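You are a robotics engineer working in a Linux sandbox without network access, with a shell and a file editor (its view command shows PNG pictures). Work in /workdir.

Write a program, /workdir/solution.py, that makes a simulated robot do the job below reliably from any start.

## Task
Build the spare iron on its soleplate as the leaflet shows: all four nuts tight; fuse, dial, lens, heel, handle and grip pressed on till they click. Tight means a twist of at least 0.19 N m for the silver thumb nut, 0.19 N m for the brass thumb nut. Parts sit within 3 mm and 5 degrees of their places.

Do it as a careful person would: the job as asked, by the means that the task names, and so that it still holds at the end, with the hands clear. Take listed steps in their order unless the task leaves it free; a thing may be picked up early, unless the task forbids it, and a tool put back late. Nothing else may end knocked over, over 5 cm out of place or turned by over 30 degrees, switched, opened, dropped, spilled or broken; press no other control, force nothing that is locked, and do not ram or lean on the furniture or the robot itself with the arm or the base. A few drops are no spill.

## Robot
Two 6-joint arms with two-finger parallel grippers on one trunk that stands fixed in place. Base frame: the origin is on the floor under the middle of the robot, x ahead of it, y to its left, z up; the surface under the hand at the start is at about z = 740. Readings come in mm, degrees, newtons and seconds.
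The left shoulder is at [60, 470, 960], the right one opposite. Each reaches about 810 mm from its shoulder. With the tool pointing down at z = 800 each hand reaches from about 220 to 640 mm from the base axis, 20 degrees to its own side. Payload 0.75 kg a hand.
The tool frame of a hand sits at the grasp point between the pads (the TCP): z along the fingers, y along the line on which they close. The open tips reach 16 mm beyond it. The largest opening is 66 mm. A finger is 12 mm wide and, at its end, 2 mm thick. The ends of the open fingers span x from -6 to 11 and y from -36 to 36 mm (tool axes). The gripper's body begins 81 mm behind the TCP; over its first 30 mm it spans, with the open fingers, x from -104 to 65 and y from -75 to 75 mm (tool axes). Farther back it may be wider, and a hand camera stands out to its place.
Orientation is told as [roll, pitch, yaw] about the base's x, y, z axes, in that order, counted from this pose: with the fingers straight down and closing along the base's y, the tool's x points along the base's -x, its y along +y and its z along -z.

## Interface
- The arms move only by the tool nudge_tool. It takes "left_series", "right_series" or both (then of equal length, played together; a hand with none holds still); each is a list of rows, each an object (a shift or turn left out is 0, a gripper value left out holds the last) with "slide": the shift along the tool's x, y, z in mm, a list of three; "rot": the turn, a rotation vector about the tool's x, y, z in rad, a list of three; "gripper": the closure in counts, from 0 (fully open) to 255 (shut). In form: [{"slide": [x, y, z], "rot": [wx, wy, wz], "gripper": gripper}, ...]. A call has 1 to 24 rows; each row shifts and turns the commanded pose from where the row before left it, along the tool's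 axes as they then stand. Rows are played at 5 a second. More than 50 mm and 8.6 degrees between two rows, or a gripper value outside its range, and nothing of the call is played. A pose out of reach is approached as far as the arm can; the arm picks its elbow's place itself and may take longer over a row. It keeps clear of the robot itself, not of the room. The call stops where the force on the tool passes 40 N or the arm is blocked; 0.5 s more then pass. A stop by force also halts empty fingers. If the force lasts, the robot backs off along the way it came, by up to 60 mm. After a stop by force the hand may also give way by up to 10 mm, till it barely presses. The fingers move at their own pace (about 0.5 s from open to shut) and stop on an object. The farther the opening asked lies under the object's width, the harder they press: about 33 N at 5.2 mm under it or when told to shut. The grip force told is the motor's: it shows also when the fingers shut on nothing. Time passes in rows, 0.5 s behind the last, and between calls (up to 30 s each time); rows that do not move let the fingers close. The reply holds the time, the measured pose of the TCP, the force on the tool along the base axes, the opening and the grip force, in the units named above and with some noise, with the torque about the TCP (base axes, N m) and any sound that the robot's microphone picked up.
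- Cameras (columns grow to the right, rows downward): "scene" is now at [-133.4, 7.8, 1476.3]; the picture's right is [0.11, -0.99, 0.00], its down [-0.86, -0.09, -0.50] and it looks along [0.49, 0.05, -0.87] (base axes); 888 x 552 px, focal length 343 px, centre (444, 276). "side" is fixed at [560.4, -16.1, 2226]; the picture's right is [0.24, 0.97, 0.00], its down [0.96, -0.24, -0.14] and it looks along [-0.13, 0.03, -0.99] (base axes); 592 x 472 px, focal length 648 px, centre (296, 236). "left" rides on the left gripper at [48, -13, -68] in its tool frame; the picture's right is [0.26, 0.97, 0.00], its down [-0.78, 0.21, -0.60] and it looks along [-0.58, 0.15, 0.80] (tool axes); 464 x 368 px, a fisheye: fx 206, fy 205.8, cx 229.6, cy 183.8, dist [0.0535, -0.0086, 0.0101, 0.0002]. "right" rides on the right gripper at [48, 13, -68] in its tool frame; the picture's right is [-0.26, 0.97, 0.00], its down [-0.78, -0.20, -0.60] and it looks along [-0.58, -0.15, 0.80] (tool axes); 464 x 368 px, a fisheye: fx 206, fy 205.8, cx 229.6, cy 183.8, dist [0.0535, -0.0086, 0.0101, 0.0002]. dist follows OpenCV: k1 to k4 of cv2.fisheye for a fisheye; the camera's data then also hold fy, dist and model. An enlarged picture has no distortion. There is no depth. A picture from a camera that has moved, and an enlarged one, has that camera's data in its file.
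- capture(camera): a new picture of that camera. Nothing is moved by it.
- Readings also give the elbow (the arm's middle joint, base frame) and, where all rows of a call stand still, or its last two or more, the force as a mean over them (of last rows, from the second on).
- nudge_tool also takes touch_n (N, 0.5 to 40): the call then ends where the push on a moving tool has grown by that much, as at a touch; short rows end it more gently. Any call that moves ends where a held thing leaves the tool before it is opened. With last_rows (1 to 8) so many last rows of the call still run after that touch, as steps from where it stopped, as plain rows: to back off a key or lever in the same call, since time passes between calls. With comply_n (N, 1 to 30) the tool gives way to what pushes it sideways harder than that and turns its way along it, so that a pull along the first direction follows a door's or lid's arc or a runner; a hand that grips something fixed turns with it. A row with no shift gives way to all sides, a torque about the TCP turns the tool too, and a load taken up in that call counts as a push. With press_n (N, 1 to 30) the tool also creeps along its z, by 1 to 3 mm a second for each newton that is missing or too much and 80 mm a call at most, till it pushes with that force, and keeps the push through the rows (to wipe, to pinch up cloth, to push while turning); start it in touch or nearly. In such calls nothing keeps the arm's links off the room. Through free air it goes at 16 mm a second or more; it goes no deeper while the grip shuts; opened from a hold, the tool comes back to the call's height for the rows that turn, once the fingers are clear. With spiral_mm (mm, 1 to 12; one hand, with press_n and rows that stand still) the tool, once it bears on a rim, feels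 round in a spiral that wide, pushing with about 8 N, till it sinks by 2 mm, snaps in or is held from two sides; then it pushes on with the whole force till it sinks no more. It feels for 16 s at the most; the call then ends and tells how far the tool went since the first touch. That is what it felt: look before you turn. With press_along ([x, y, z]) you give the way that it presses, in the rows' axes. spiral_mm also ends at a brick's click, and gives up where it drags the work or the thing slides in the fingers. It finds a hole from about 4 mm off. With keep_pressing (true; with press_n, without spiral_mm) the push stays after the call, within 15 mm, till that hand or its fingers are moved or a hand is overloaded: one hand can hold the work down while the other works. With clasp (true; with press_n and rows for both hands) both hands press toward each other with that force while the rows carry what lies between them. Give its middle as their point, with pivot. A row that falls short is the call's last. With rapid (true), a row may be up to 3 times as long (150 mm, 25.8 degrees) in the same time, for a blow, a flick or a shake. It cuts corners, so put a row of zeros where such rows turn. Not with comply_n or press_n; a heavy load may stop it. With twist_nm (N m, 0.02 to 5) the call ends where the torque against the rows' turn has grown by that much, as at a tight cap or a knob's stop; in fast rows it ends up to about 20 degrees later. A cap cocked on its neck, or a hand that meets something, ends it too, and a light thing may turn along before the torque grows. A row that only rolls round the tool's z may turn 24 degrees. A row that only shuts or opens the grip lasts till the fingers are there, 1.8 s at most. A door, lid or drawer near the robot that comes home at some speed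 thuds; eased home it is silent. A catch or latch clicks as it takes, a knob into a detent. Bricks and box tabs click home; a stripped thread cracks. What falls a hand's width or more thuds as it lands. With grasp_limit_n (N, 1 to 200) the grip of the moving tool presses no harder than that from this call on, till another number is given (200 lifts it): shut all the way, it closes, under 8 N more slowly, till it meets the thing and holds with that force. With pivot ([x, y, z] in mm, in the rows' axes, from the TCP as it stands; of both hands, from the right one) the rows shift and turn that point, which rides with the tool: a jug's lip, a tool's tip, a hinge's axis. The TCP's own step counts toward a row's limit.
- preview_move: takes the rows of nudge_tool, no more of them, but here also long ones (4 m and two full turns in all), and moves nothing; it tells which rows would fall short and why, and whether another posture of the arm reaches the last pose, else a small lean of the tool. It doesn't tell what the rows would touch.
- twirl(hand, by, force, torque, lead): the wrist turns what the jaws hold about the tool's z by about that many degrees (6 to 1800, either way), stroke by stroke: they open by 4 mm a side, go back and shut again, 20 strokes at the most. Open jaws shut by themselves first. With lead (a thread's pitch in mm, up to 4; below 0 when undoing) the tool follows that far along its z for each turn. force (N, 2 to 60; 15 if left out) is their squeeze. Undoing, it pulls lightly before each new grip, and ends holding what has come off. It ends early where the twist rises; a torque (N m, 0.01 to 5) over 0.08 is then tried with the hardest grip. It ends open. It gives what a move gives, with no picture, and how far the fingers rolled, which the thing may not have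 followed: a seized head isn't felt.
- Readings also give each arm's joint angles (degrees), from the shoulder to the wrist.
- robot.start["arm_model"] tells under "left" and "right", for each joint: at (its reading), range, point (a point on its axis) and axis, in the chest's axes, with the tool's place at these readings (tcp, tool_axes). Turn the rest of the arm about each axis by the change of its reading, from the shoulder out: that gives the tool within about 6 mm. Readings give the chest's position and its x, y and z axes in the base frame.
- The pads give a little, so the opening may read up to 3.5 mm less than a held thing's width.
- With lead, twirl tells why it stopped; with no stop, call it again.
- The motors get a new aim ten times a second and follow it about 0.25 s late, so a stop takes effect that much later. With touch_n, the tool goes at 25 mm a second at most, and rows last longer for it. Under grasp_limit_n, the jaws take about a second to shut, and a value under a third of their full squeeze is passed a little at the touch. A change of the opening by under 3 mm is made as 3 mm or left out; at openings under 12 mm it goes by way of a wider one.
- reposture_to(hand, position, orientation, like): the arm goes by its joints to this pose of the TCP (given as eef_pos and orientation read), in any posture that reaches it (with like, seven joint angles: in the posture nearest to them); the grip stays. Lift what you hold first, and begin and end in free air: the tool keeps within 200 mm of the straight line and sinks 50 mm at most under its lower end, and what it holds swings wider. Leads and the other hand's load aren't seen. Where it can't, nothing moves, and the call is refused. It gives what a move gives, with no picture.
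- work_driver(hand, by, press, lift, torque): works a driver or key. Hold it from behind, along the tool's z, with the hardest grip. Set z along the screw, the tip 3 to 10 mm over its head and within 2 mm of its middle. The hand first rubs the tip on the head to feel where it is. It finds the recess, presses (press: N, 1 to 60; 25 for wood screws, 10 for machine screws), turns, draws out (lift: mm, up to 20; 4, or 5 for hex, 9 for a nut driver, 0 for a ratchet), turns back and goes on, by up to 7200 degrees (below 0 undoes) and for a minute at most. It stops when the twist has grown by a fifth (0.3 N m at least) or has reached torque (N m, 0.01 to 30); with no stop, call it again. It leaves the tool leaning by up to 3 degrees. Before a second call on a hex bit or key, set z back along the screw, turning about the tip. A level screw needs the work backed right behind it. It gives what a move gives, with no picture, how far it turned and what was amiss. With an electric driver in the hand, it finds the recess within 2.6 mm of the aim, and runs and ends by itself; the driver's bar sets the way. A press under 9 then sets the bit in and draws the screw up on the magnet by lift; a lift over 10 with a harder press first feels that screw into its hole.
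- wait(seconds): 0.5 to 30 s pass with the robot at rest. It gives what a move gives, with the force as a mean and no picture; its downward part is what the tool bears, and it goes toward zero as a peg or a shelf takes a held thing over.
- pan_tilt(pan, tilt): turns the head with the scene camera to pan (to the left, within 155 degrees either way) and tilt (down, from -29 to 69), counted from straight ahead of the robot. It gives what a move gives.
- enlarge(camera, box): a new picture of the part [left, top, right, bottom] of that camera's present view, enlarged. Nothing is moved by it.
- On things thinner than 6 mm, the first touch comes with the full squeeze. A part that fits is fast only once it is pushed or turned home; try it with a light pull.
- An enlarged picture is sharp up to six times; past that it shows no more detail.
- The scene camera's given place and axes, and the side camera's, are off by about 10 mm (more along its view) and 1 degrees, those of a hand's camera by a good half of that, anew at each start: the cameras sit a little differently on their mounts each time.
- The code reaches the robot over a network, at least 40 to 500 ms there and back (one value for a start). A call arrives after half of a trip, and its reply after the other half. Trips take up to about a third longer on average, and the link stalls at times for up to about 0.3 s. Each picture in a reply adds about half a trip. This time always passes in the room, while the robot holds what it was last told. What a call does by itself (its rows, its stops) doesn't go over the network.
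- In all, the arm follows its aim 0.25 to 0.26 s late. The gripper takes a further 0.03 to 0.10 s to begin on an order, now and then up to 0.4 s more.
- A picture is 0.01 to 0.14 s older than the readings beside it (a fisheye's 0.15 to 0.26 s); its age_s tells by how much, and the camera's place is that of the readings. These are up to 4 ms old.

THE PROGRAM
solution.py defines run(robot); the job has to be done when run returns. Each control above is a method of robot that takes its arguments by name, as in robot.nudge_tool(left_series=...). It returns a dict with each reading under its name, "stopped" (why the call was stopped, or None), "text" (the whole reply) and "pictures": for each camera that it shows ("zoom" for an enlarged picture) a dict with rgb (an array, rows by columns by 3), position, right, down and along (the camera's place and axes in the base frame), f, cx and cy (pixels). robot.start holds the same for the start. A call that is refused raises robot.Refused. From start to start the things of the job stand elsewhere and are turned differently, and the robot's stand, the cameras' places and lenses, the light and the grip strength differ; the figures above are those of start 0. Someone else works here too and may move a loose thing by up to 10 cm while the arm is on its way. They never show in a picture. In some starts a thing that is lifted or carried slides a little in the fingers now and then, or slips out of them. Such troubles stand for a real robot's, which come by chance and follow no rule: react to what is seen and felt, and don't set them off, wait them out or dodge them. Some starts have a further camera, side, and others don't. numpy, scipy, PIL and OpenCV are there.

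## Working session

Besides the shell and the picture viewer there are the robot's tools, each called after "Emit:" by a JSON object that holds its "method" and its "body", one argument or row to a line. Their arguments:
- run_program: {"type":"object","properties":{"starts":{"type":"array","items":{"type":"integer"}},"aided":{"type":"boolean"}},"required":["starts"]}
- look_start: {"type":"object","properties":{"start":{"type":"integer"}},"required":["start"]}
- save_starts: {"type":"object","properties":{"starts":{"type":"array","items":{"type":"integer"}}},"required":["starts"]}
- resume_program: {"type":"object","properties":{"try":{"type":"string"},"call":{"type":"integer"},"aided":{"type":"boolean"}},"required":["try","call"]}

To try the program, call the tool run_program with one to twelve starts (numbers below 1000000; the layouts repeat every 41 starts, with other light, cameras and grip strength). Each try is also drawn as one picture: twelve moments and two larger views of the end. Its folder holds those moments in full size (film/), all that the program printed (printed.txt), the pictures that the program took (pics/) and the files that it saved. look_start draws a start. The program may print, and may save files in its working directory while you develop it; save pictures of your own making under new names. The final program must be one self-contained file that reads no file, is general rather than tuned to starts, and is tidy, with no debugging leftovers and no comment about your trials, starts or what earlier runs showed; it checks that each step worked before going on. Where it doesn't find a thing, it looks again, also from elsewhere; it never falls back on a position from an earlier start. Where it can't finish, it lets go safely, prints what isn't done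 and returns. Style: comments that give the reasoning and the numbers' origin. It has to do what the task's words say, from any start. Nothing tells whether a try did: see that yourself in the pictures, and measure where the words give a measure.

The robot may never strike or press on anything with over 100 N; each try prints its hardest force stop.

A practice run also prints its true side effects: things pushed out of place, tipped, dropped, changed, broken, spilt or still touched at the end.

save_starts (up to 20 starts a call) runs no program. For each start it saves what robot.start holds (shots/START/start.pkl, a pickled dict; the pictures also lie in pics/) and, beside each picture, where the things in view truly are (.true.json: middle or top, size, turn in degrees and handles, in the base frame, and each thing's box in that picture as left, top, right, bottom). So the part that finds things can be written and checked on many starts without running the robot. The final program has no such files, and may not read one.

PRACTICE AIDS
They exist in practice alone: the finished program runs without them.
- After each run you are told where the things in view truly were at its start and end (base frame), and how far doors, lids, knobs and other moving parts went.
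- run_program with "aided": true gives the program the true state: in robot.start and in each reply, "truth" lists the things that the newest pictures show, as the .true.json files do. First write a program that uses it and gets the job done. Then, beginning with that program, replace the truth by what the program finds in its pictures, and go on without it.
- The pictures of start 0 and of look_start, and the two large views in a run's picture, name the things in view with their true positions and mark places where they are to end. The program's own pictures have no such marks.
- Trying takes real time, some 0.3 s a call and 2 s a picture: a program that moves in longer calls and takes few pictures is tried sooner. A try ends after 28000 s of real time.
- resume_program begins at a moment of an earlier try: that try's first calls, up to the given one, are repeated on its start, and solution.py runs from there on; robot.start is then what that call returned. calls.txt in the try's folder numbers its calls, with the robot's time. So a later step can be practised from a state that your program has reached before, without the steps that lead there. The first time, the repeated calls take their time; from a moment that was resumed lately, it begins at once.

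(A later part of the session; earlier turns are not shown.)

View /workdir/dev/ab1.png

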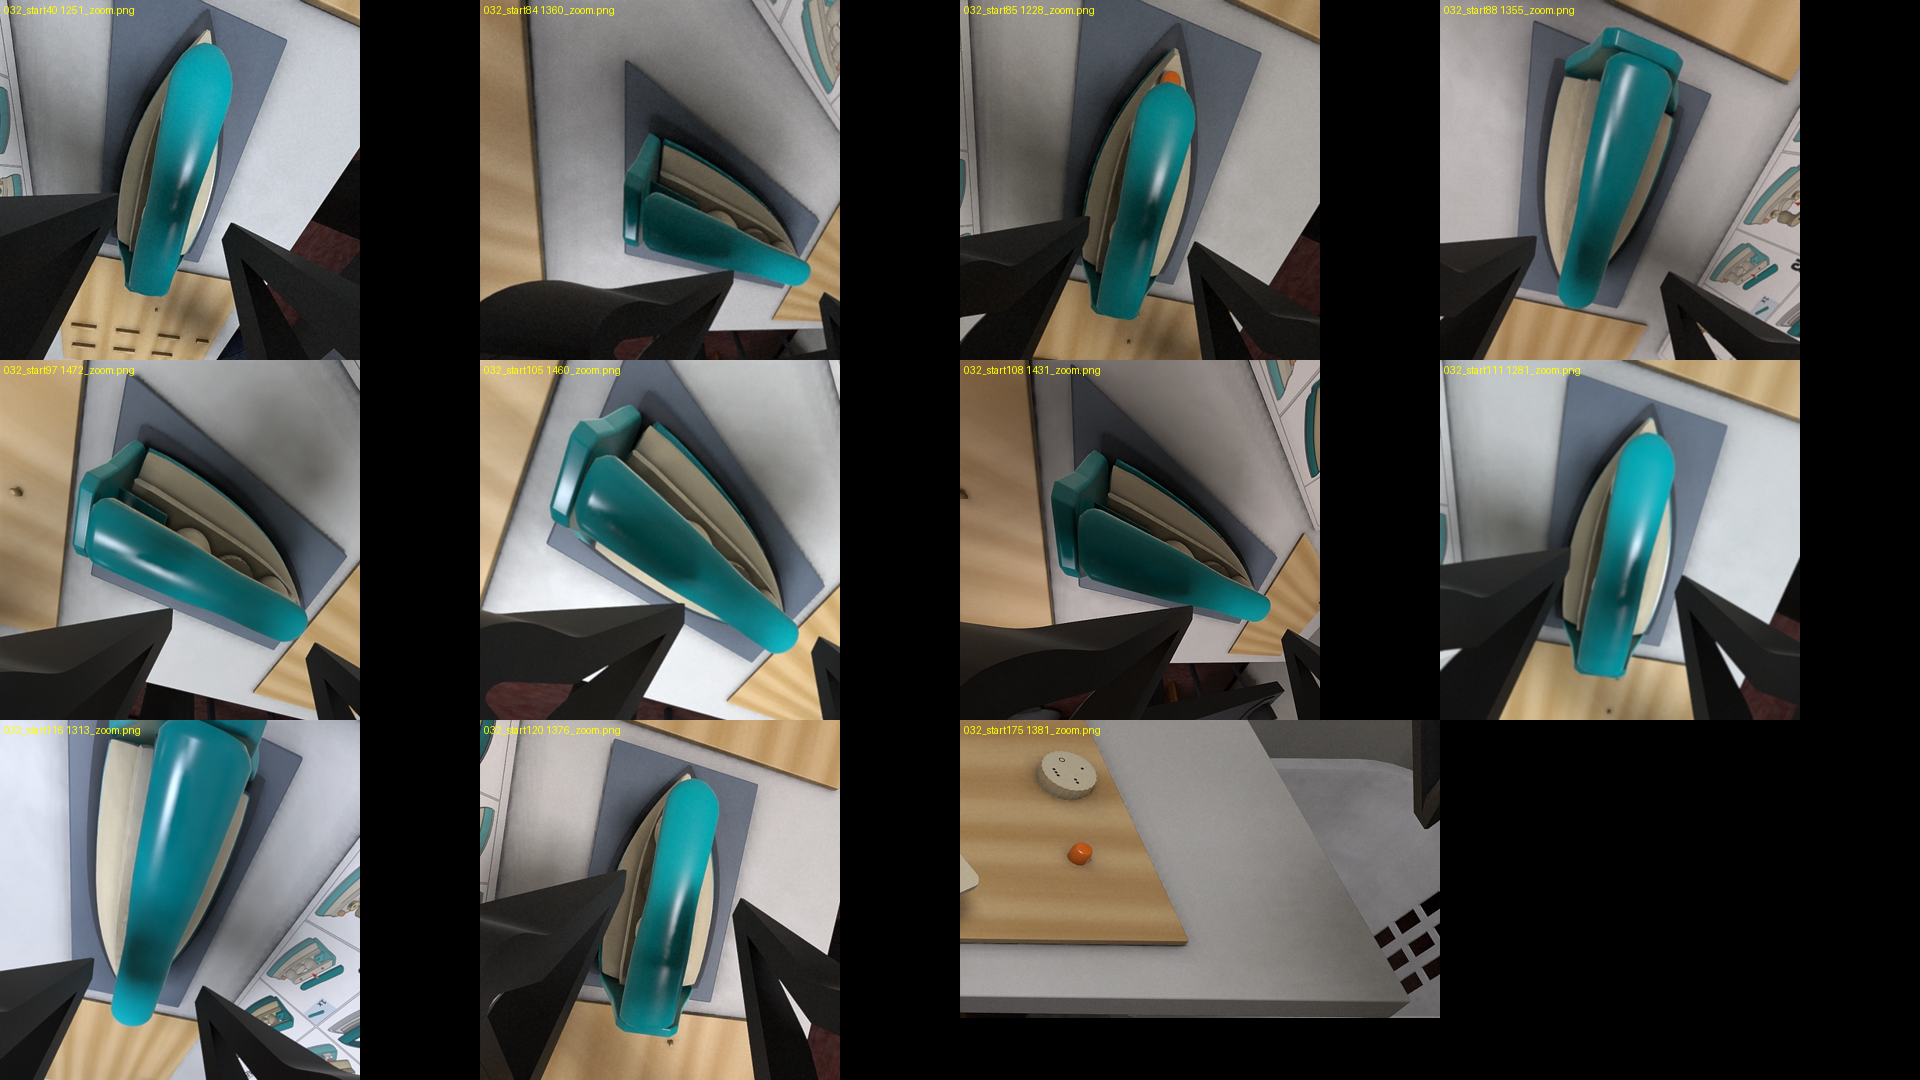

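```bash
cd /workdir; ls runs/032_start175/pics/*.png | xargs -n1 basename | sort -n | awk -F_ '$1>880' | tr '\n' ' '; echo; grep -n -i "heel" src/*.py | head -60; wc -l src/*
```

```text
887_zoom.png 890_zoom.png 891_right.png 894_zoom.png 895_right.png 912_zoom.png 913_right.png 916_zoom.png 917_right.png 920_zoom.png 921_right.png 936_zoom.png 939_zoom.png 940_right.png 943_zoom.png 944_right.png 948_zoom.png 949_right.png 966_zoom.png 967_right.png 970_zoom.png 971_right.png 984_zoom.png 989_zoom.png 990_right.png 1003_zoom.png 1004_right.png 1008_zoom.png 1009_right.png 1028_zoom.png 1029_right.png 1044_zoom.png 1045_right.png 1061_zoom.png 1062_right.png 1065_zoom.png 1066_right.png 1070_zoom.png 1071_right.png 1081_zoom.png 1085_zoom.png 1086_right.png 1098_zoom.png 1099_right.png 1103_zoom.png 1104_right.png 1118_zoom.png 1119_right.png 1130_zoom.png 1131_right.png 1145_zoom.png 1146_right.png 1149_zoom.png 1150_right.png 1154_zoom.png 1155_right.png 1168_zoom.png 1169_zoom.png 1170_zoom.png 1171_zoom.png 1172_zoom.png 1173_zoom.png 1174_zoom.png 1175_zoom.png 1178_zoom.png 1179_right.png 1187_zoom.png 1188_zoom.png 1189_zoom.png 1190_zoom.png 1191_zoom.png 1192_zoom.png 1193_zoom.png 1194_zoom.png 1195_zoom.png 1196_zoom.png 1197_zoom.png 1198_zoom.png 1201_zoom.png 1202_right.png 1205_zoom.png 1206_right.png 1215_zoom.png 1216_zoom.png 1217_zoom.png 1218_zoom.png 1219_zoom.png 1220_zoom.png 1221_zoom.png 1222_zoom.png 1223_zoom.png 1224_zoom.png 1225_zoom.png 1226_zoom.png 1230_zoom.png 1231_right.png 1233_zoom.png 1234_zoom.png 1235_zoom.png 1236_zoom.png 1237_zoom.png 1238_zoom.png 1239_zoom.png 1240_zoom.png 1241_zoom.png 1242_zoom.png 1243_zoom.png 1244_zoom.png 1247_zoom.png 1248_right.png 1250_zoom.png 1251_zoom.png 1252_zoom.png 1253_zoom.png 1254_zoom.png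 1255_zoom.png 1256_zoom.png 1257_zoom.png 1258_zoom.png 1259_zoom.png 1260_zoom.png 1261_zoom.png 1264_zoom.png 1265_right.png 1267_zoom.png 1268_zoom.png 1269_zoom.png 1270_zoom.png 1271_zoom.png 1272_zoom.png 1273_zoom.png 1274_zoom.png 1275_zoom.png 1276_zoom.png 1277_zoom.png 1278_zoom.png 1281_zoom.png 1282_right.png 1284_zoom.png 1285_zoom.png 1286_zoom.png 1287_zoom.png 1288_zoom.png 1289_zoom.png 1290_zoom.png 1291_zoom.png 1292_zoom.png 1293_zoom.png 1294_zoom.png 1295_zoom.png 1299_zoom.png 1300_right.png 1302_zoom.png 1303_zoom.png 1304_zoom.png 1305_zoom.png 1306_zoom.png 1307_zoom.png 1308_zoom.png 1309_zoom.png 1310_zoom.png 1311_zoom.png 1312_zoom.png 1313_zoom.png 1316_zoom.png 1317_right.png 1319_zoom.png 1320_zoom.png 1321_zoom.png 1322_zoom.png 1323_zoom.png 1324_zoom.png 1325_zoom.png 1326_zoom.png 1327_zoom.png 1328_zoom.png 1329_zoom.png 1330_zoom.png 1333_zoom.png 1334_right.png 1336_zoom.png 1337_zoom.png 1338_zoom.png 1339_zoom.png 1340_zoom.png 1341_zoom.png 1342_zoom.png 1343_zoom.png 1344_zoom.png 1345_zoom.png 1346_zoom.png 1347_zoom.png 1350_zoom.png 1351_right.png 1353_zoom.png 1354_zoom.png 1355_zoom.png 1356_zoom.png 1357_zoom.png 1358_zoom.png 1359_zoom.png 1360_zoom.png 1361_zoom.png 1362_zoom.png 1363_zoom.png 1364_zoom.png 1367_zoom.png 1368_right.png 1370_zoom.png 1371_zoom.png 1372_zoom.png 1373_zoom.png 1374_zoom.png 1375_zoom.png 1376_zoom.png 1377_zoom.png 1378_zoom.png 1379_zoom.png 1380_zoom.png 1381_zoom.png 
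src/20_models.py:41:# What stands on the boards: rails for the grip and the plates, and the heel's post; pegs for the spacers and the heel.
src/20_models.py:45:HEEL_POST = np.array([419.2, 89.4, 56.2])
src/20_models.py:46:PEGS = peg(2.7, 8, 16, -250.5, -35) + peg(2.7, 8, 16, -190.5, -35), peg(3.5, 56.2, 63, *HEEL_POST[:2])
src/25_parts.py:51:    "heel": (prism(mirrored([(-47.5, 45.1), (-35.2, 46.7), (15.5, 27.3), (43.3, 20.8), (49.6, 14.7)]), 20, 26.6)
src/55_grasps.py:112:    # The heel is best taken by the top of its plate. Its lug is no wider than its post, which is easily gripped along with it.
src/55_grasps.py:114:    Kind("heel", pinches((-1, 0, 5), 36, 3, cost=8, slack=1.0) + pinches((-23.3, 0, 40), 6.6, 25, 90, 1.0, depth=7, slide=25)
src/55_grasps.py:132:# The heel can't stand. Set down on its lower edge, it leans over onto its lug, 57 degrees from upright.
src/55_grasps.py:133:del KINDS["heel"].rests[0]
src/55_grasps.py:134:KINDS["heel"].leeway = [turn((0, -rad(angle), 0), np.array([-20, 0, -47.5])) for angle in (15, 30, 45)]
src/60_survey.py:122:        post = self.scene.boards[1] @ shift(HEEL_POST)
src/60_survey.py:123:        if kind.name == "heel" and angle_between(post[:3, 3] - self.view.T[:3, 3], at - self.view.T[:3, 3]) < 60 / self.distance(at):
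src/80_job.py:45:            Step("heel", -85.1, 73.8, 82.8, 115, "hood", spot=(6, 0)),
   211 src/10_geom.py
    71 src/20_models.py
    66 src/25_parts.py
   328 src/30_vision.py
   523 src/40_arm.py
   121 src/50_room.py
   362 src/55_grasps.py
   364 src/60_survey.py
   412 src/70_task.py
   414 src/80_job.py
  2872 total
```

View /workdir/runs/032_start175/film.png

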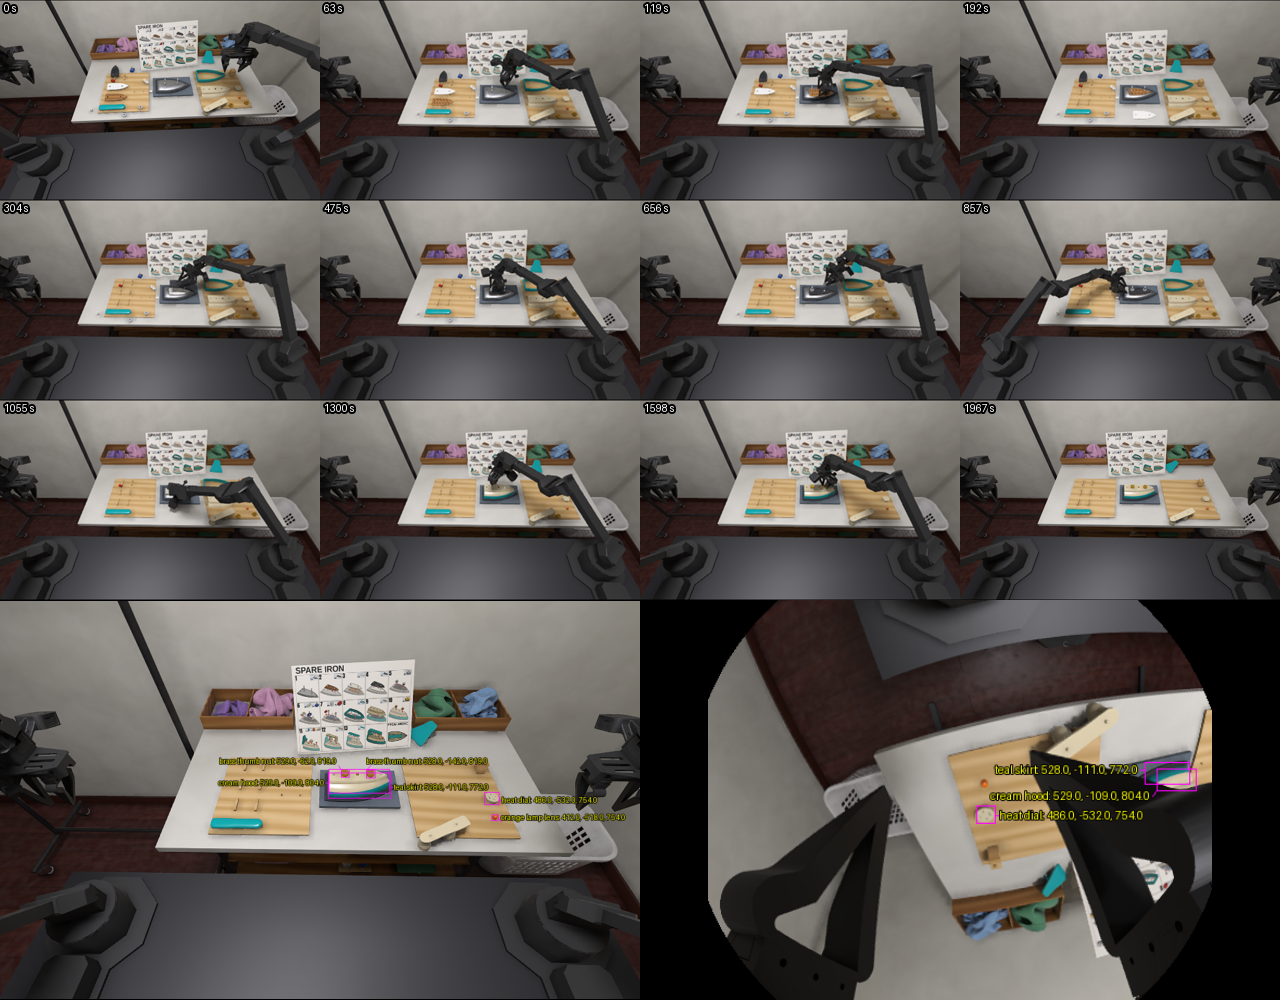

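```bash
cd /workdir; cat mont.py | head -30; sed -n 1090,1140p runs/032_start175/calls.txt | tr '\n' ';'; echo; cat src/55_grasps.py
```

```text
import sys
from PIL import Image
def mont(files,cols,out='/workdir/pics/m.png',scale=1):
    ims=[Image.open(f).convert('RGB') if isinstance(f,str) else Image.fromarray(f) for f in files]
    if scale!=1: ims=[i.resize((int(i.width*scale),int(i.height*scale)),Image.LANCZOS) for i in ims]
    w=max(i.width for i in ims); h=max(i.height for i in ims)
    W=Image.new('RGB',(w*cols,h*((len(ims)+cols-1)//cols)))
    for k,im in enumerate(ims): W.paste(im,((k%cols)*w,(k//cols)*h))
    W.save(out)
if __name__=='__main__':
    mont(sys.argv[4:],int(sys.argv[1]),'/workdir/pics/'+sys.argv[3],float(sys.argv[2]))
1090 1688.0 s nudge_tool;1091 1688.0 s enlarge;1092 1688.2 s capture;1093 1689.6 s nudge_tool;1094 1690.4 s nudge_tool;1095 1691.2 s nudge_tool;1096 1692.0 s nudge_tool;1097 1692.9 s nudge_tool;1098 1693.7 s nudge_tool;1099 1694.5 s nudge_tool;1100 1695.3 s nudge_tool;1101 1696.1 s nudge_tool;1102 1696.9 s reposture_to;1103 1698.5 s nudge_tool;1104 1702.8 s nudge_tool;1105 1702.8 s enlarge;1106 1703.0 s enlarge;1107 1703.2 s enlarge;1108 1703.3 s enlarge;1109 1703.5 s enlarge;1110 1703.6 s enlarge;1111 1703.8 s enlarge;1112 1703.9 s enlarge;1113 1719.1 s nudge_tool;1114 1720.1 s nudge_tool;1115 1720.2 s enlarge;1116 1720.3 s capture;1117 1722.0 s nudge_tool;1118 1722.8 s nudge_tool;1119 1723.6 s nudge_tool;1120 1726.4 s nudge_tool;1121 1727.8 s nudge_tool;1122 1729.5 s nudge_tool;1123 1733.3 s nudge_tool;1124 1733.5 s enlarge;1125 1733.6 s enlarge;1126 1733.8 s enlarge;1127 1733.9 s enlarge;1128 1734.1 s enlarge;1129 1734.2 s enlarge;1130 1734.4 s enlarge;1131 1734.5 s enlarge;1132 1734.7 s enlarge;1133 1734.8 s enlarge;1134 1735.0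 s enlarge;1135 1735.1 s enlarge;1136 1746.2 s nudge_tool;1137 1747.2 s nudge_tool;1138 1747.3 s enlarge;1139 1747.5 s capture;1140 1757.7 s nudge_tool;


# ---------------------------------------------------------------------------------------------------------------------
# How parts are held, and by which arm. The jig lies at the limit of the arms' reach, so the hands have to lean, and
# a part that no single hold takes from where it lies to where it belongs is set down and taken anew on the way.
# ---------------------------------------------------------------------------------------------------------------------

HOVER = 45.0  # how far above a part the hand looks at it
RESERVE = 2.5  # the degrees that plans keep from the joints' ends, for a part that does not sit in the hand just as planned
PLAY, LEAST_PLAY = 8.0, 4.0  # how much wider than a part the fingers pass it: as a rule, and where room is short


class Grasp:
    """A tool pose in a part's axes, the part's width there, a cost, and how much higher it may be taken if need be.
    The fingers come straight down, but where one has to get under the part they slide the last so many mm lengthwise."""

    def __init__(self, T, width, cost, slack, slide=0.0):
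        self.T, self.width, self.cost, self.slack, self.slide = T, width, cost, slack, slide


def pinches(at, width, floor, heading=0, cost=0.0, slack=3.0, depth=4.0, leans=(0, 10, 20, 27, 34, 41, 48, 55), slide=0.0):
    """Grasps about a point that lean either way along a heading (degrees) and close across it. The fingertips go past
    the point by depth, or till their lower corner (5 mm from their middle) is at the floor."""
    grasps = []
    for lean in sorted({way * rad(lean) for lean in leans for way in (1, -1)}):
        past = min(depth, (at[2] - floor - 5 * abs(math.sin(lean))) / max(math.cos(lean), 0.1))
        grasps += [Grasp(pointing(at, rad(heading), lean, roll) @ shift(0, 0, past), width, cost, slack, slide)
                   for roll in (0, math.pi)]
    return grasps


def plate_pinches(floor, slack, places=((-12, 0), (-28, 0.3), (-45, 1.2), (3, 0.8))):
    """Grasps across a plate at places along it, each with a cost. Its sides are parallel behind its middle (x = -10),
    and taper ahead of it."""
    return [grasp for x, cost in places
            for grasp in pinches((x, 0, 3), np.interp(x, (-28, -12, 3), (56.5, 55.8, 54)), floor, cost=cost, slack=slack, depth=7)]


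def wall_pinches():
    """The skirt is too wide for the hand, and is taken by its wall: at either side, or at the rear. Its long sides do
    not show how far along them the fingers are, so the camera has to be on the side of the nearer end."""
    sides = [grasp for x, y, slope, end, cost in ((-35, 48.9, -1.5, -1, 0.1), (-50, 49.1, 0.5, -1, 0), (-75, 48, 4, -1, 0.8),
                                                  (10, 44.3, -12, 1, 0.3), (28, 39.7, -17, 1, 0.2))
             for way in (1, -1) for grasp in pinches((x, way * y, 17), 5.2, 9, way * slope, cost, depth=8)
             if grasp.T[0, 0] * end > 0]
    for grasp in sides:
        grasp.cost += 3 * max(-grasp.T[2, 0], 0) ** 2  # from underneath, the camera only grazes the wall
    return sides + pinches((-98.2, 0, 17), 5.2, 9, 90, 1.5, depth=8)


def hood_pinches():
    """The hood is taken by its ridge. A camera that is low beside it sees little but the hood's end."""
    grasps = [grasp for x, width, cost in ((-22, 56, 0), (-45, 57, 0.6), (-5, 55.5, 0.4))
              for grasp in pinches((x, 0, 22), width, 15, cost=cost, depth=6)]
    for grasp in grasps:
        grasp.cost += 3 * max(-grasp.T[2, 0], 0) ** 2
    return grasps


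class Kind:
    """A kind of part.

    Its twins are the turns that leave it the same, its doubles those that leave its outline much the same, and its
    rests are the ways it can lie. A small part has a body (its sizes along x, y and z, the last negative if it can't be
    taken by its ends) by which it can be held however it lies. Its weight (N) counts only where it makes the arm sag.
    """

    def __init__(self, name, grasps, turns=1, either_end=False, rests=(), body=None, doubles=(), weight=0.0):
        self.name, self.shape, self.grasps, self.round = name, SHAPES[name], grasps, turns > 2
        self.spots, self.weight, self.heavy = SPOTS.get(name, ()), weight, weight > 5
        self.doubles = [turn(np.radians(double), self.shape.middle) for double in doubles]
        ends = [np.eye(4)] + [turn((0, math.pi, 0), self.shape.middle)] * either_end
        self.twins = np.array([rot_z(2 * math.pi * k / turns) @ end for k in range(turns) for end in ends])
        self.rests = [shift(0, 0, -apply(R, self.shape.points)[:, 2].min()) @ R for R in (np.eye(4), *rests)]
        self.leeway = []  # turns out of a rest from which it falls back into that rest
        for rest, axis in itertools.product(self.rests[1:] if body else (), range(3)):
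            if abs(rest[2, axis]) < 0.1 and body[axis] > 0:
                heading = math.degrees(math.atan2(rest[1, axis], rest[0, axis])) + 90
                self.take_lying(rest, (0, 0, abs(body[2]) / 2), body[axis], heading)

    def take_lying(self, rest, at, width, heading, cost=1.0):
        """Adds grasps about a point of the part for when it lies in one of its rests."""
        self.grasps += [Grasp(inv(rest) @ grasp.T, width, cost, 2.0)
                        for grasp in pinches(apply(rest, at), width, 1.5, heading, depth=2)]


def on_side(axis, degrees=90):
    return turn(rad(degrees) * np.eye(3)[axis])


KINDS = {kind.name: kind for kind in (
    # The thin plates lie on rails, which lets the fingertips reach below them.
    Kind("element", plate_pinches(-2.5, 3.4)),
    Kind("insulator", plate_pinches(-2.5, 3.4)),
    # The pressure plate swings in the fingers unless they are near its middle: on its sides, or on its pocket's rim.
    Kind("pressure plate", plate_pinches(1.0, 3.0, ((-11, 0), (-18, 0.7), (-4, 0.7))) + pinches((-10, 0, 11), 33, 8.6, 90, 1.5, 0.7)
         + pinches((-10, 0, 11), 38.6, 8.6, 0, 1.5, 0.7), weight=7.2),
    Kind("silver nut", pinches((0, 0, 5.5), 24.7, 1.5), 24, True, [on_side(1)], (24.7, 24.7, 11)),
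    # Only 6 mm lie between the terminal block's place and the plates, so across its width it is best held high up.
    Kind("terminal block", pinches((0, 0, 7), 48, 2, cost=0.2) + pinches((0, 0, 10), 18, 7.5, 90, 0.6, 1.5), 2,
         rests=[on_side(1), on_side(0)], body=(18, 48, -14), doubles=[(0, 0, 0), (0, 180, 0)]),
    # The thermostat's lowest 5.6 mm go into its pocket.
    Kind("thermostat", pinches((0, 0, 11.5), 31.8, 7, slack=2.0) + pinches((0, 0, 11.5), 25.6, 7, 90, slack=2.0), 2,
         rests=[on_side(1), on_side(0)], body=(25.6, 31.8, -15.8)),
    Kind("spacer", pinches((0, 0, 8.5), 16, 3, depth=2.5), 24, True, [on_side(1)], (16, 16, 17)),
    Kind("fuse", pinches((0, 0, 7), 23.7, 2, depth=2) + pinches((0, 0, 7), 13.7, 2, 90, depth=2), 2,
         rests=[on_side(1), on_side(0), on_side(1, 180)], body=(13.7, 23.7, 13.8),
         doubles=[(0, angle, 0) for angle in (0, 90, 180, 270)]),
    Kind("skirt", wall_pinches()),
    Kind("hood", hood_pinches(), weight=1.5),
    Kind("brass nut", pinches((0, 0, 5.5), 24.7, 1.5), 24, True, [on_side(1)], (24.7, 24.7, 11)),
    # The heel is best taken by the top of its plate. Its lug is no wider than its post, which is easily gripped along with it.
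    # Toppled, it is taken across its plate; if it lies far off, barely, and as near to the wide end as the fingers open.
    Kind("heel", pinches((-1, 0, 5), 36, 3, cost=8, slack=1.0) + pinches((-23.3, 0, 40), 6.6, 25, 90, 1.0, depth=7, slide=25)
         + pinches((-23.3, 0, 32), 53, -20, 0, 9, depth=9, leans=range(72, 140, 8))
         + pinches((-23.3, 0, 17.5), 60.1, -20, 0, 14, 0.5, 2.5, leans=(104, 112, 117)),
         rests=[on_side(1, 56.9), on_side(1, -90)]),
    Kind("lens", pinches((0, 0, 5.5), 14, 1.2, slack=2.0, depth=1.5), 24, rests=[on_side(1), on_side(1, 130), on_side(1, 180)],
         body=(14, 14, 13), doubles=[(0, 0, 0), (0, 180, 0)]),
    Kind("dial", [grasp for heading in range(0, 180, 15) for grasp in pinches((0, 0, 6), 39.4, 1.5, heading)],
         doubles=[(0, 0, angle) for angle in range(0, 360, 4)]),
    # The handle is taken by its bar or, once it has toppled, by a leg.
    Kind("handle", [grasp for x, cost in ((-12, 0), (-27, 0.3)) for grasp in pinches((x, 0, 46.4), 33.2, 38, cost=cost, depth=7)]
         + [grasp for x, cost in zip(STUDS, (1, 1.5))
            for grasp in pinches((x, 0, 8), 36.8, 1.5, 90, cost, leans=(62, 70, 80, 92, 104, 116, 128, 140, 152), slide=36)],
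         rests=[on_side(0, angle) for angle in (92, -92, 160, -160)]),
    Kind("grip", [grasp for x, width, cost in ((-23, 33.4, 0), (-45, 34, 0.8), (0, 33, 0.8)) for grasp in pinches(
        (x, 0, 4), width, -1.0, cost=cost, slack=2.0, depth=6)], rests=[on_side(1, 180)], doubles=[(0, 0, 0), (180, 0, 0)]))}
# Between its faces, the terminal block can be taken only beside its pins.
for end in (-17, 17):
    KINDS["terminal block"].take_lying(KINDS["terminal block"].rests[1], (0, end, 7), 14, 90, 2.5)
# The heel can't stand. Set down on its lower edge, it leans over onto its lug, 57 degrees from upright.
del KINDS["heel"].rests[0]
KINDS["heel"].leeway = [turn((0, -rad(angle), 0), np.array([-20, 0, -47.5])) for angle in (15, 30, 45)]
# The handle falls back onto its legs from up to 33 degrees. A grip that lies on its back is turned end over end.
KINDS["handle"].leeway = [turn((rad(angle), 0, 0), np.array([0, -18.7 * np.sign(angle), 0])) for angle in (12, -12, 20, -20)]
KINDS["grip"].take_lying(KINDS["grip"].rests[1], (-23, 0, 3), 33.4, 0)
KINDS["grip"].leeway = [turn((0, rad(angle), 0), np.array([BAR[-(angle > 0), 0], 0, 0])) for angle in (66, -66, 74, -74)]


def strain(arm, poses, above, reserve=RESERVE):
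    """A cost for holding the tool at poses, and a height above them: for leaning, and for joints near their limits."""
    room = np.minimum(joint_room(arm.joints(poses)), joint_room(arm.joints(shift(0, 0, above) @ poses)))
    lean = np.arccos(np.clip(-poses[..., 2, 2], -1, 1))
    cost = 0.6 * (lean / rad(45)) ** 2 + 1.5 * np.maximum(1 - room / rad(15), 0) ** 2
    return np.where((room > rad(reserve - 1)) & (lean < rad(70 - reserve)), cost, np.inf)


def overload(arm, poses):
    """A cost for the torque on the shoulder with the pressure plate in the hand. By the links' weights it goes with
    this sum of the wrist's and the tool's reach, and near 1300 mm the shoulder can hold the arm but no longer raise it."""
    q = arm.joints(poses)
    return (np.maximum(1.15 * wrist_radius(q) + np.linalg.norm(forward(q)[..., :2, 3], axis=-1) - 1170, 0) / 60) ** 2


def needed_rise(room, poses, width, allowed):
    """How much higher than the poses the hand has to stay, with its fingers opened round a part of that width, and a
    cost for that. Rather than rise by more than is allowed, the hand makes do with the least of room."""
    roomy = np.maximum(0.5 - room.hand_gap(poses, min(width + PLAY, OPEN)), 0)
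    if np.all(roomy <= allowed):
        return roomy, 0.15 * roomy
    snug = np.maximum(0.5 - room.hand_gap(poses, width + LEAST_PLAY, 1), allowed)
    return np.minimum(roomy, snug), np.where(roomy > allowed, 2 + 0.15 * snug, 0.15 * roomy)


def skew_between(A, B):
    """The degrees between two poses."""
    return math.degrees(np.linalg.norm(vector_of(inv(A) @ B)))


def berth(grasp, skew):
    """The room that a part takes up between fingers that are so many degrees askew to it."""
    return grasp.width + 0.45 * skew


class Station:
    """A pose at which a part is taken or left, with the cost of doing so for each arm, grasp and twin. The pose may be
    askew to that in which the part lies: the fingers turn it as they shut, or it topples when they open."""

    def __init__(self, kind, T, arms, above, lying=None, reserve=RESERVE):
        self.kind, self.T, self.skew = kind, T, 0 if lying is None else skew_between(T, lying)
        self.poses = (T @ kind.twins)[None] @ np.array([grasp.T for grasp in kind.grasps])[:, None]
        self.costs = np.full((len(arms), *self.poses.shape[:2]), np.inf)
        # The fingers must point down and, unless one slides under the part, close along a fairly level line.
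        sliding = np.array([[grasp.slide > 0] for grasp in kind.grasps])
        fair = (-self.poses[..., 2, 2] > 0.38) & (sliding | (abs(self.poses[..., 2, 1]) < 0.6))
        for costs, arm in zip(self.costs, arms):
            costs[fair] = strain(arm, self.poses[fair], above, reserve) + 0.08 * self.skew
            if kind.heavy:
                costs[fair] += overload(arm, self.poses[fair])

    def check(self, room, drop=None, lying=None):
        """Rules out what collides. A part may be taken higher by its grasp's slack, and let go of higher by drop."""
        itself = Room([(self.kind.shape, self.T if lying is None else lying)])
        for index, grasp in enumerate(self.kind.grasps):
            tried = np.isfinite(self.costs[:, index]).any(0)
            if tried.any():
                poses, allowed = self.poses[index, tried], grasp.slack if drop is None else drop
                width = berth(grasp, 0 if lying is None else self.skew)
                rises, costs = needed_rise(room, poses, width, allowed)
                good = (rises <= allowed) & (itself.hand_gap(poses @ shift(0, 0, -grasp.slide), min(width + PLAY, OPEN), 0) > -3)
                self.costs[:, index, tried] += np.where(good & (width < OPEN - LEAST_PLAY), costs, np.inf)
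        return self

    def avoid(self, tried):
        """Makes the grasps dearer that are much like one of the poses tried."""
        for T in tried:
            near = np.linalg.norm(self.poses[..., :3, :] @ (*TIP, 1) - apply(T, TIP), axis=-1) < 9
            self.costs += near * (abs(self.poses[..., :3, 1] @ T[:3, 1]) > 0.9) * (0.5 + (self.poses[..., :3, 2] @ T[:3, 2] > 0.97))
        return self


# Places to set a part down, in zones: before the jig, where both arms reach, and on either board.
ZONES = ([[(x + dx, y) for y in (-165, -190, -135) for dx in (0, -20, 20)] for x in (0, -60, 60, -110, 110)]
         + [[(way * x, y) for x in xs for y in (-110, -60, -10, -140, 40)] for way in (1, -1) for xs in ((230, 270), (340, 390, 520))])


def resting_places(kind, room):
    """Poses on free, flat ground: for each rest, heading and zone the first that is."""
    for rest in kind.rests:
        spread = kind.round and abs(rest[2, 2]) > 0.99
        for heading in np.radians([0] if spread else range(0, 360 // (2 if len(kind.twins) == 2 and rest[2, 2] > 0.99 else 1), 20)):
            lying = rot_z(heading) @ rest
            footprint = apply(lying, kind.shape.cloud(6.0)) - apply(lying, kind.shape.middle)
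            for zone in ZONES:
                for x, y in zone:
                    points = footprint + (x, y, 0)
                    level = room.top(points, 12).max()
                    if level < 9 and room.bottom(points, 12).min() > level - 0.5:
                        yield shift(*((x, y) - apply(lying, kind.shape.middle)[:2]), level) @ lying
                        break


def releases(kind, T):
    """The poses in which a part can be let go of so as to lie at T."""
    def lowest(S):
        return apply(S, kind.shape.points)[:, 2].min()

    return [T] + [T @ leeway for leeway in kind.leeway if lowest(T @ leeway) > lowest(T) - 0.5]


class Route:
    """The first leg of a part's way: the arm, its grasp, the turn that the shutting fingers give the part, the tool's
    pose in the part's axes after that, and the resting place that the part is taken to, unless that is its home."""

    def __init__(self, cost, arm, grasp, part, starts, target):
        start = min(starts, key=lambda station: station.costs[arm, grasp].min())
        self.cost, self.arm, self.grasp, self.target = cost, arm, part.kind.grasps[grasp], target
        self.skew, self.width = inv(part.T) @ start.T, berth(self.grasp, start.skew)
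        self.hold = part.kind.twins[start.costs[arm, grasp].argmin()] @ self.grasp.T


def plan(part, arms, room, tried, goal=None):
    """The cheapest way for a part to a goal (a station), over up to three stops, or just up. None if there is none.
    It keeps away from tool poses that were tried before."""
    kind, stop_cost = part.kind, 3.0  # every regrasp takes time and can fail
    holding = np.array([grasp.cost for grasp in kind.grasps])
    last = np.zeros((len(arms), len(holding))) if goal is None else goal.costs.min(2)
    starts, stops, checked = [], None, set()

    def least(stations):
        return np.min([station.costs.min(2) for station in stations], 0)

    def best(onward):
        return np.unravel_index((first + onward).argmin(), first.shape)

    # If a part can't be taken squarely, it is taken askew, or at last with the arm stretched to the very end.
    for skews, reserve in (((0,), RESERVE), ((15, -15, 30, -30), RESERVE), ((0, 4, -4), 0.3)) if np.isfinite(last).any() else ():
        starts += [Station(kind, turn(rad(skew) * UP, part.middle()) @ part.T, arms, HOVER, part.T, reserve)
                   .check(room, lying=part.T).avoid(tried) for skew in skews]
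        first = least(starts) + holding
        if (first + last).min() < first.min() + last.min() + stop_cost:
            return Route((first + last).min(), *best(last), part, starts, None)
        if stops is None:
            stops = [[Station(kind, T, arms, HOVER, rest) for T in releases(kind, rest)] for rest in resting_places(kind, room)]
            takes, leaves = (np.reshape([least(stop[:count]) for stop in stops], (-1, *last.shape)) for count in (1, None))
        while True:
            # onward[arm, grasp] is the cost of the rest of the way while holding the part so; via is the next stop.
            onward, via, holds = last, np.full(last.shape, -1), None
            for _ in range(3 if stops else 0):
                taking = (takes + holding + onward).reshape(len(stops), -1)
                holds, through = taking.argmin(1), leaves + taking.min(1)[:, None, None] + stop_cost
                via, onward = np.where(through.min(0) < onward, through.argmin(0), via), np.minimum(onward, through.min(0))
            if not np.isfinite((first + onward).min()):
                break
            hold, way = best(onward), []
            while via[hold] >= 0 and len(way) < 4:
                way.append(via[hold])
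                hold = np.unravel_index(holds[way[-1]], last.shape)
            if checked.issuperset(way):
                return Route((first + onward).min(), *best(onward), part, starts, stops[way[0]][0].T if way else None)
            # Collisions take long to check, so only stops that would be used are checked.
            for k in set(way) - checked:
                leaves[k], takes[k] = least([station.check(room) for station in stops[k]]), least(stops[k][:1])
                checked.add(k)
    return None


SHOVE = 40.0  # how far the fingertips push a part when they shove it


def shoves(cloud):
    """Spots on a part (given as points), level directions in which to push there, and how that moves the part.
    A finger slips on a side that it meets at over 28 degrees, and a push off the middle mostly turns the part."""
    middle, inertia = cloud.mean(0), cloud[:, :2].var(0).sum()
    for angle in np.radians(range(0, 360, 10)):
        way = rot_z(angle)[:3, 0]
        along, lanes = (cloud - middle) @ way, np.rint((cloud - middle) @ np.cross(UP, way) / 5)
        firsts = [np.where(lanes == lane, along, np.inf).argmin() for lane in np.unique(lanes)]
        for before, k, after in zip(firsts, firsts[1:], firsts[2:]):
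            if max(abs(along[[before, after]] - along[k])) < 5 * math.tan(rad(28)) + 0.5:
                move = np.eye(4)
                for _ in range(3):
                    across = np.cross(UP, move[:3, :3] @ (cloud[k] - middle))
                    drift = np.linalg.solve(np.eye(3) + np.outer(across, across) / inertia, way * SHOVE / 3)
                    move = shift(drift) @ turn(UP * (across @ drift) / inertia, apply(move, middle)) @ move
                yield cloud[k], way, move


def shoving(arm, spot, way, room, others):
    """The hand's poses at the start and the end of a shove, or None. room holds the part, and others does not."""
    tip, backs = np.append(spot[:2], max(spot[2] - 5, others.top(spot, 6) + 6)), np.array([9, 14, 19])
    heading = math.atan2(*(spot - apply(arm.base, arm.shoulder[:3, 3]))[1::-1])
    starts = shift(tip) @ np.array([[pointing(-back * way, heading + rad(swing), rad(lean), roll) for swing in (0, -12, 12)
                                     for lean in (0, 20, 32, 40, 46, 52, 56) for roll in (0, math.pi)] for back in backs])
    ends = (np.array([shift((back + SHOVE) * way) for back in backs])[:, None] @ starts).reshape(-1, 4, 4)
    starts = starts.reshape(-1, 4, 4)
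    costs = strain(arm, starts, HOVER) + strain(arm, ends, HOVER) + 0.003 * np.arange(len(starts))
    for k in np.argsort(costs)[:np.isfinite(costs).sum()] if tip[2] < spot[2] + 4 else ():
        if min(room.hand_gap(starts[k], 0), others.hand_gap(ends[k], 0)) > 0:
            return starts[k], ends[k]
    return None


def plan_shove(part, arm, others):
    """The first of up to four shoves that best bring a part within reach: the hand's poses at its start and end, and
    the part's move. One series is tried that turns the part to the left, and one that turns it to the right."""
    shoulder, cloud = apply(arm.base, arm.shoulder[:3, 3]), apply(part.T, part.shape.cloud(2.0))
    options, itself = list(shoves(cloud)), Room([(part.shape, part.T)])
    holds = [(part.T @ twin @ grasp.T, grasp) for grasp in part.kind.grasps for twin in part.kind.twins]
    wrists = np.array([[*apply(T, (0, 0, -HAND)), math.exp(-grasp.cost)] for T, grasp in holds if -T[2, 2] > 0.38
                       and itself.hand_gap(T @ shift(0, 0, -grasp.slide), min(grasp.width + PLAY, OPEN), 0) > -3]
                      + [[*part.middle(), 1e-6]])

    def stretch(move):
        """How far the shoulder is from the wrist, on average over the better grasps, and from the part itself."""
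        return (np.average(np.linalg.norm(apply(move, wrists[:, :3]) - shoulder, axis=1), weights=wrists[:, 3])
                + np.linalg.norm(apply(move, part.middle()) - shoulder))

    def series(sense, done=np.eye(4), left=4):
        room = Room([(part.shape, done @ part.T)], others)
        for spot, way, move in sorted(options, key=lambda option: stretch(done @ option[2])) if left else ():
            moved = apply(done @ move, cloud[::5])
            ground = others.bottom(moved, 15)  # it may brush against things, but must stay away from the table's edge
            if (stretch(done @ move) < stretch(done) and sense * vector_of(move)[2] > -0.15
                    and ground.min() >= 0 and (moved[:, 2] - ground).min() > -2):
                poses = shoving(arm, apply(done, spot), done[:3, :3] @ way, room, others)
                if poses:
                    return series(sense, done @ move, left - 1)[0], (*poses, move)
        return stretch(done), None

    return min(series(1), series(-1), key=lambda outcome: outcome[0])[1]
```

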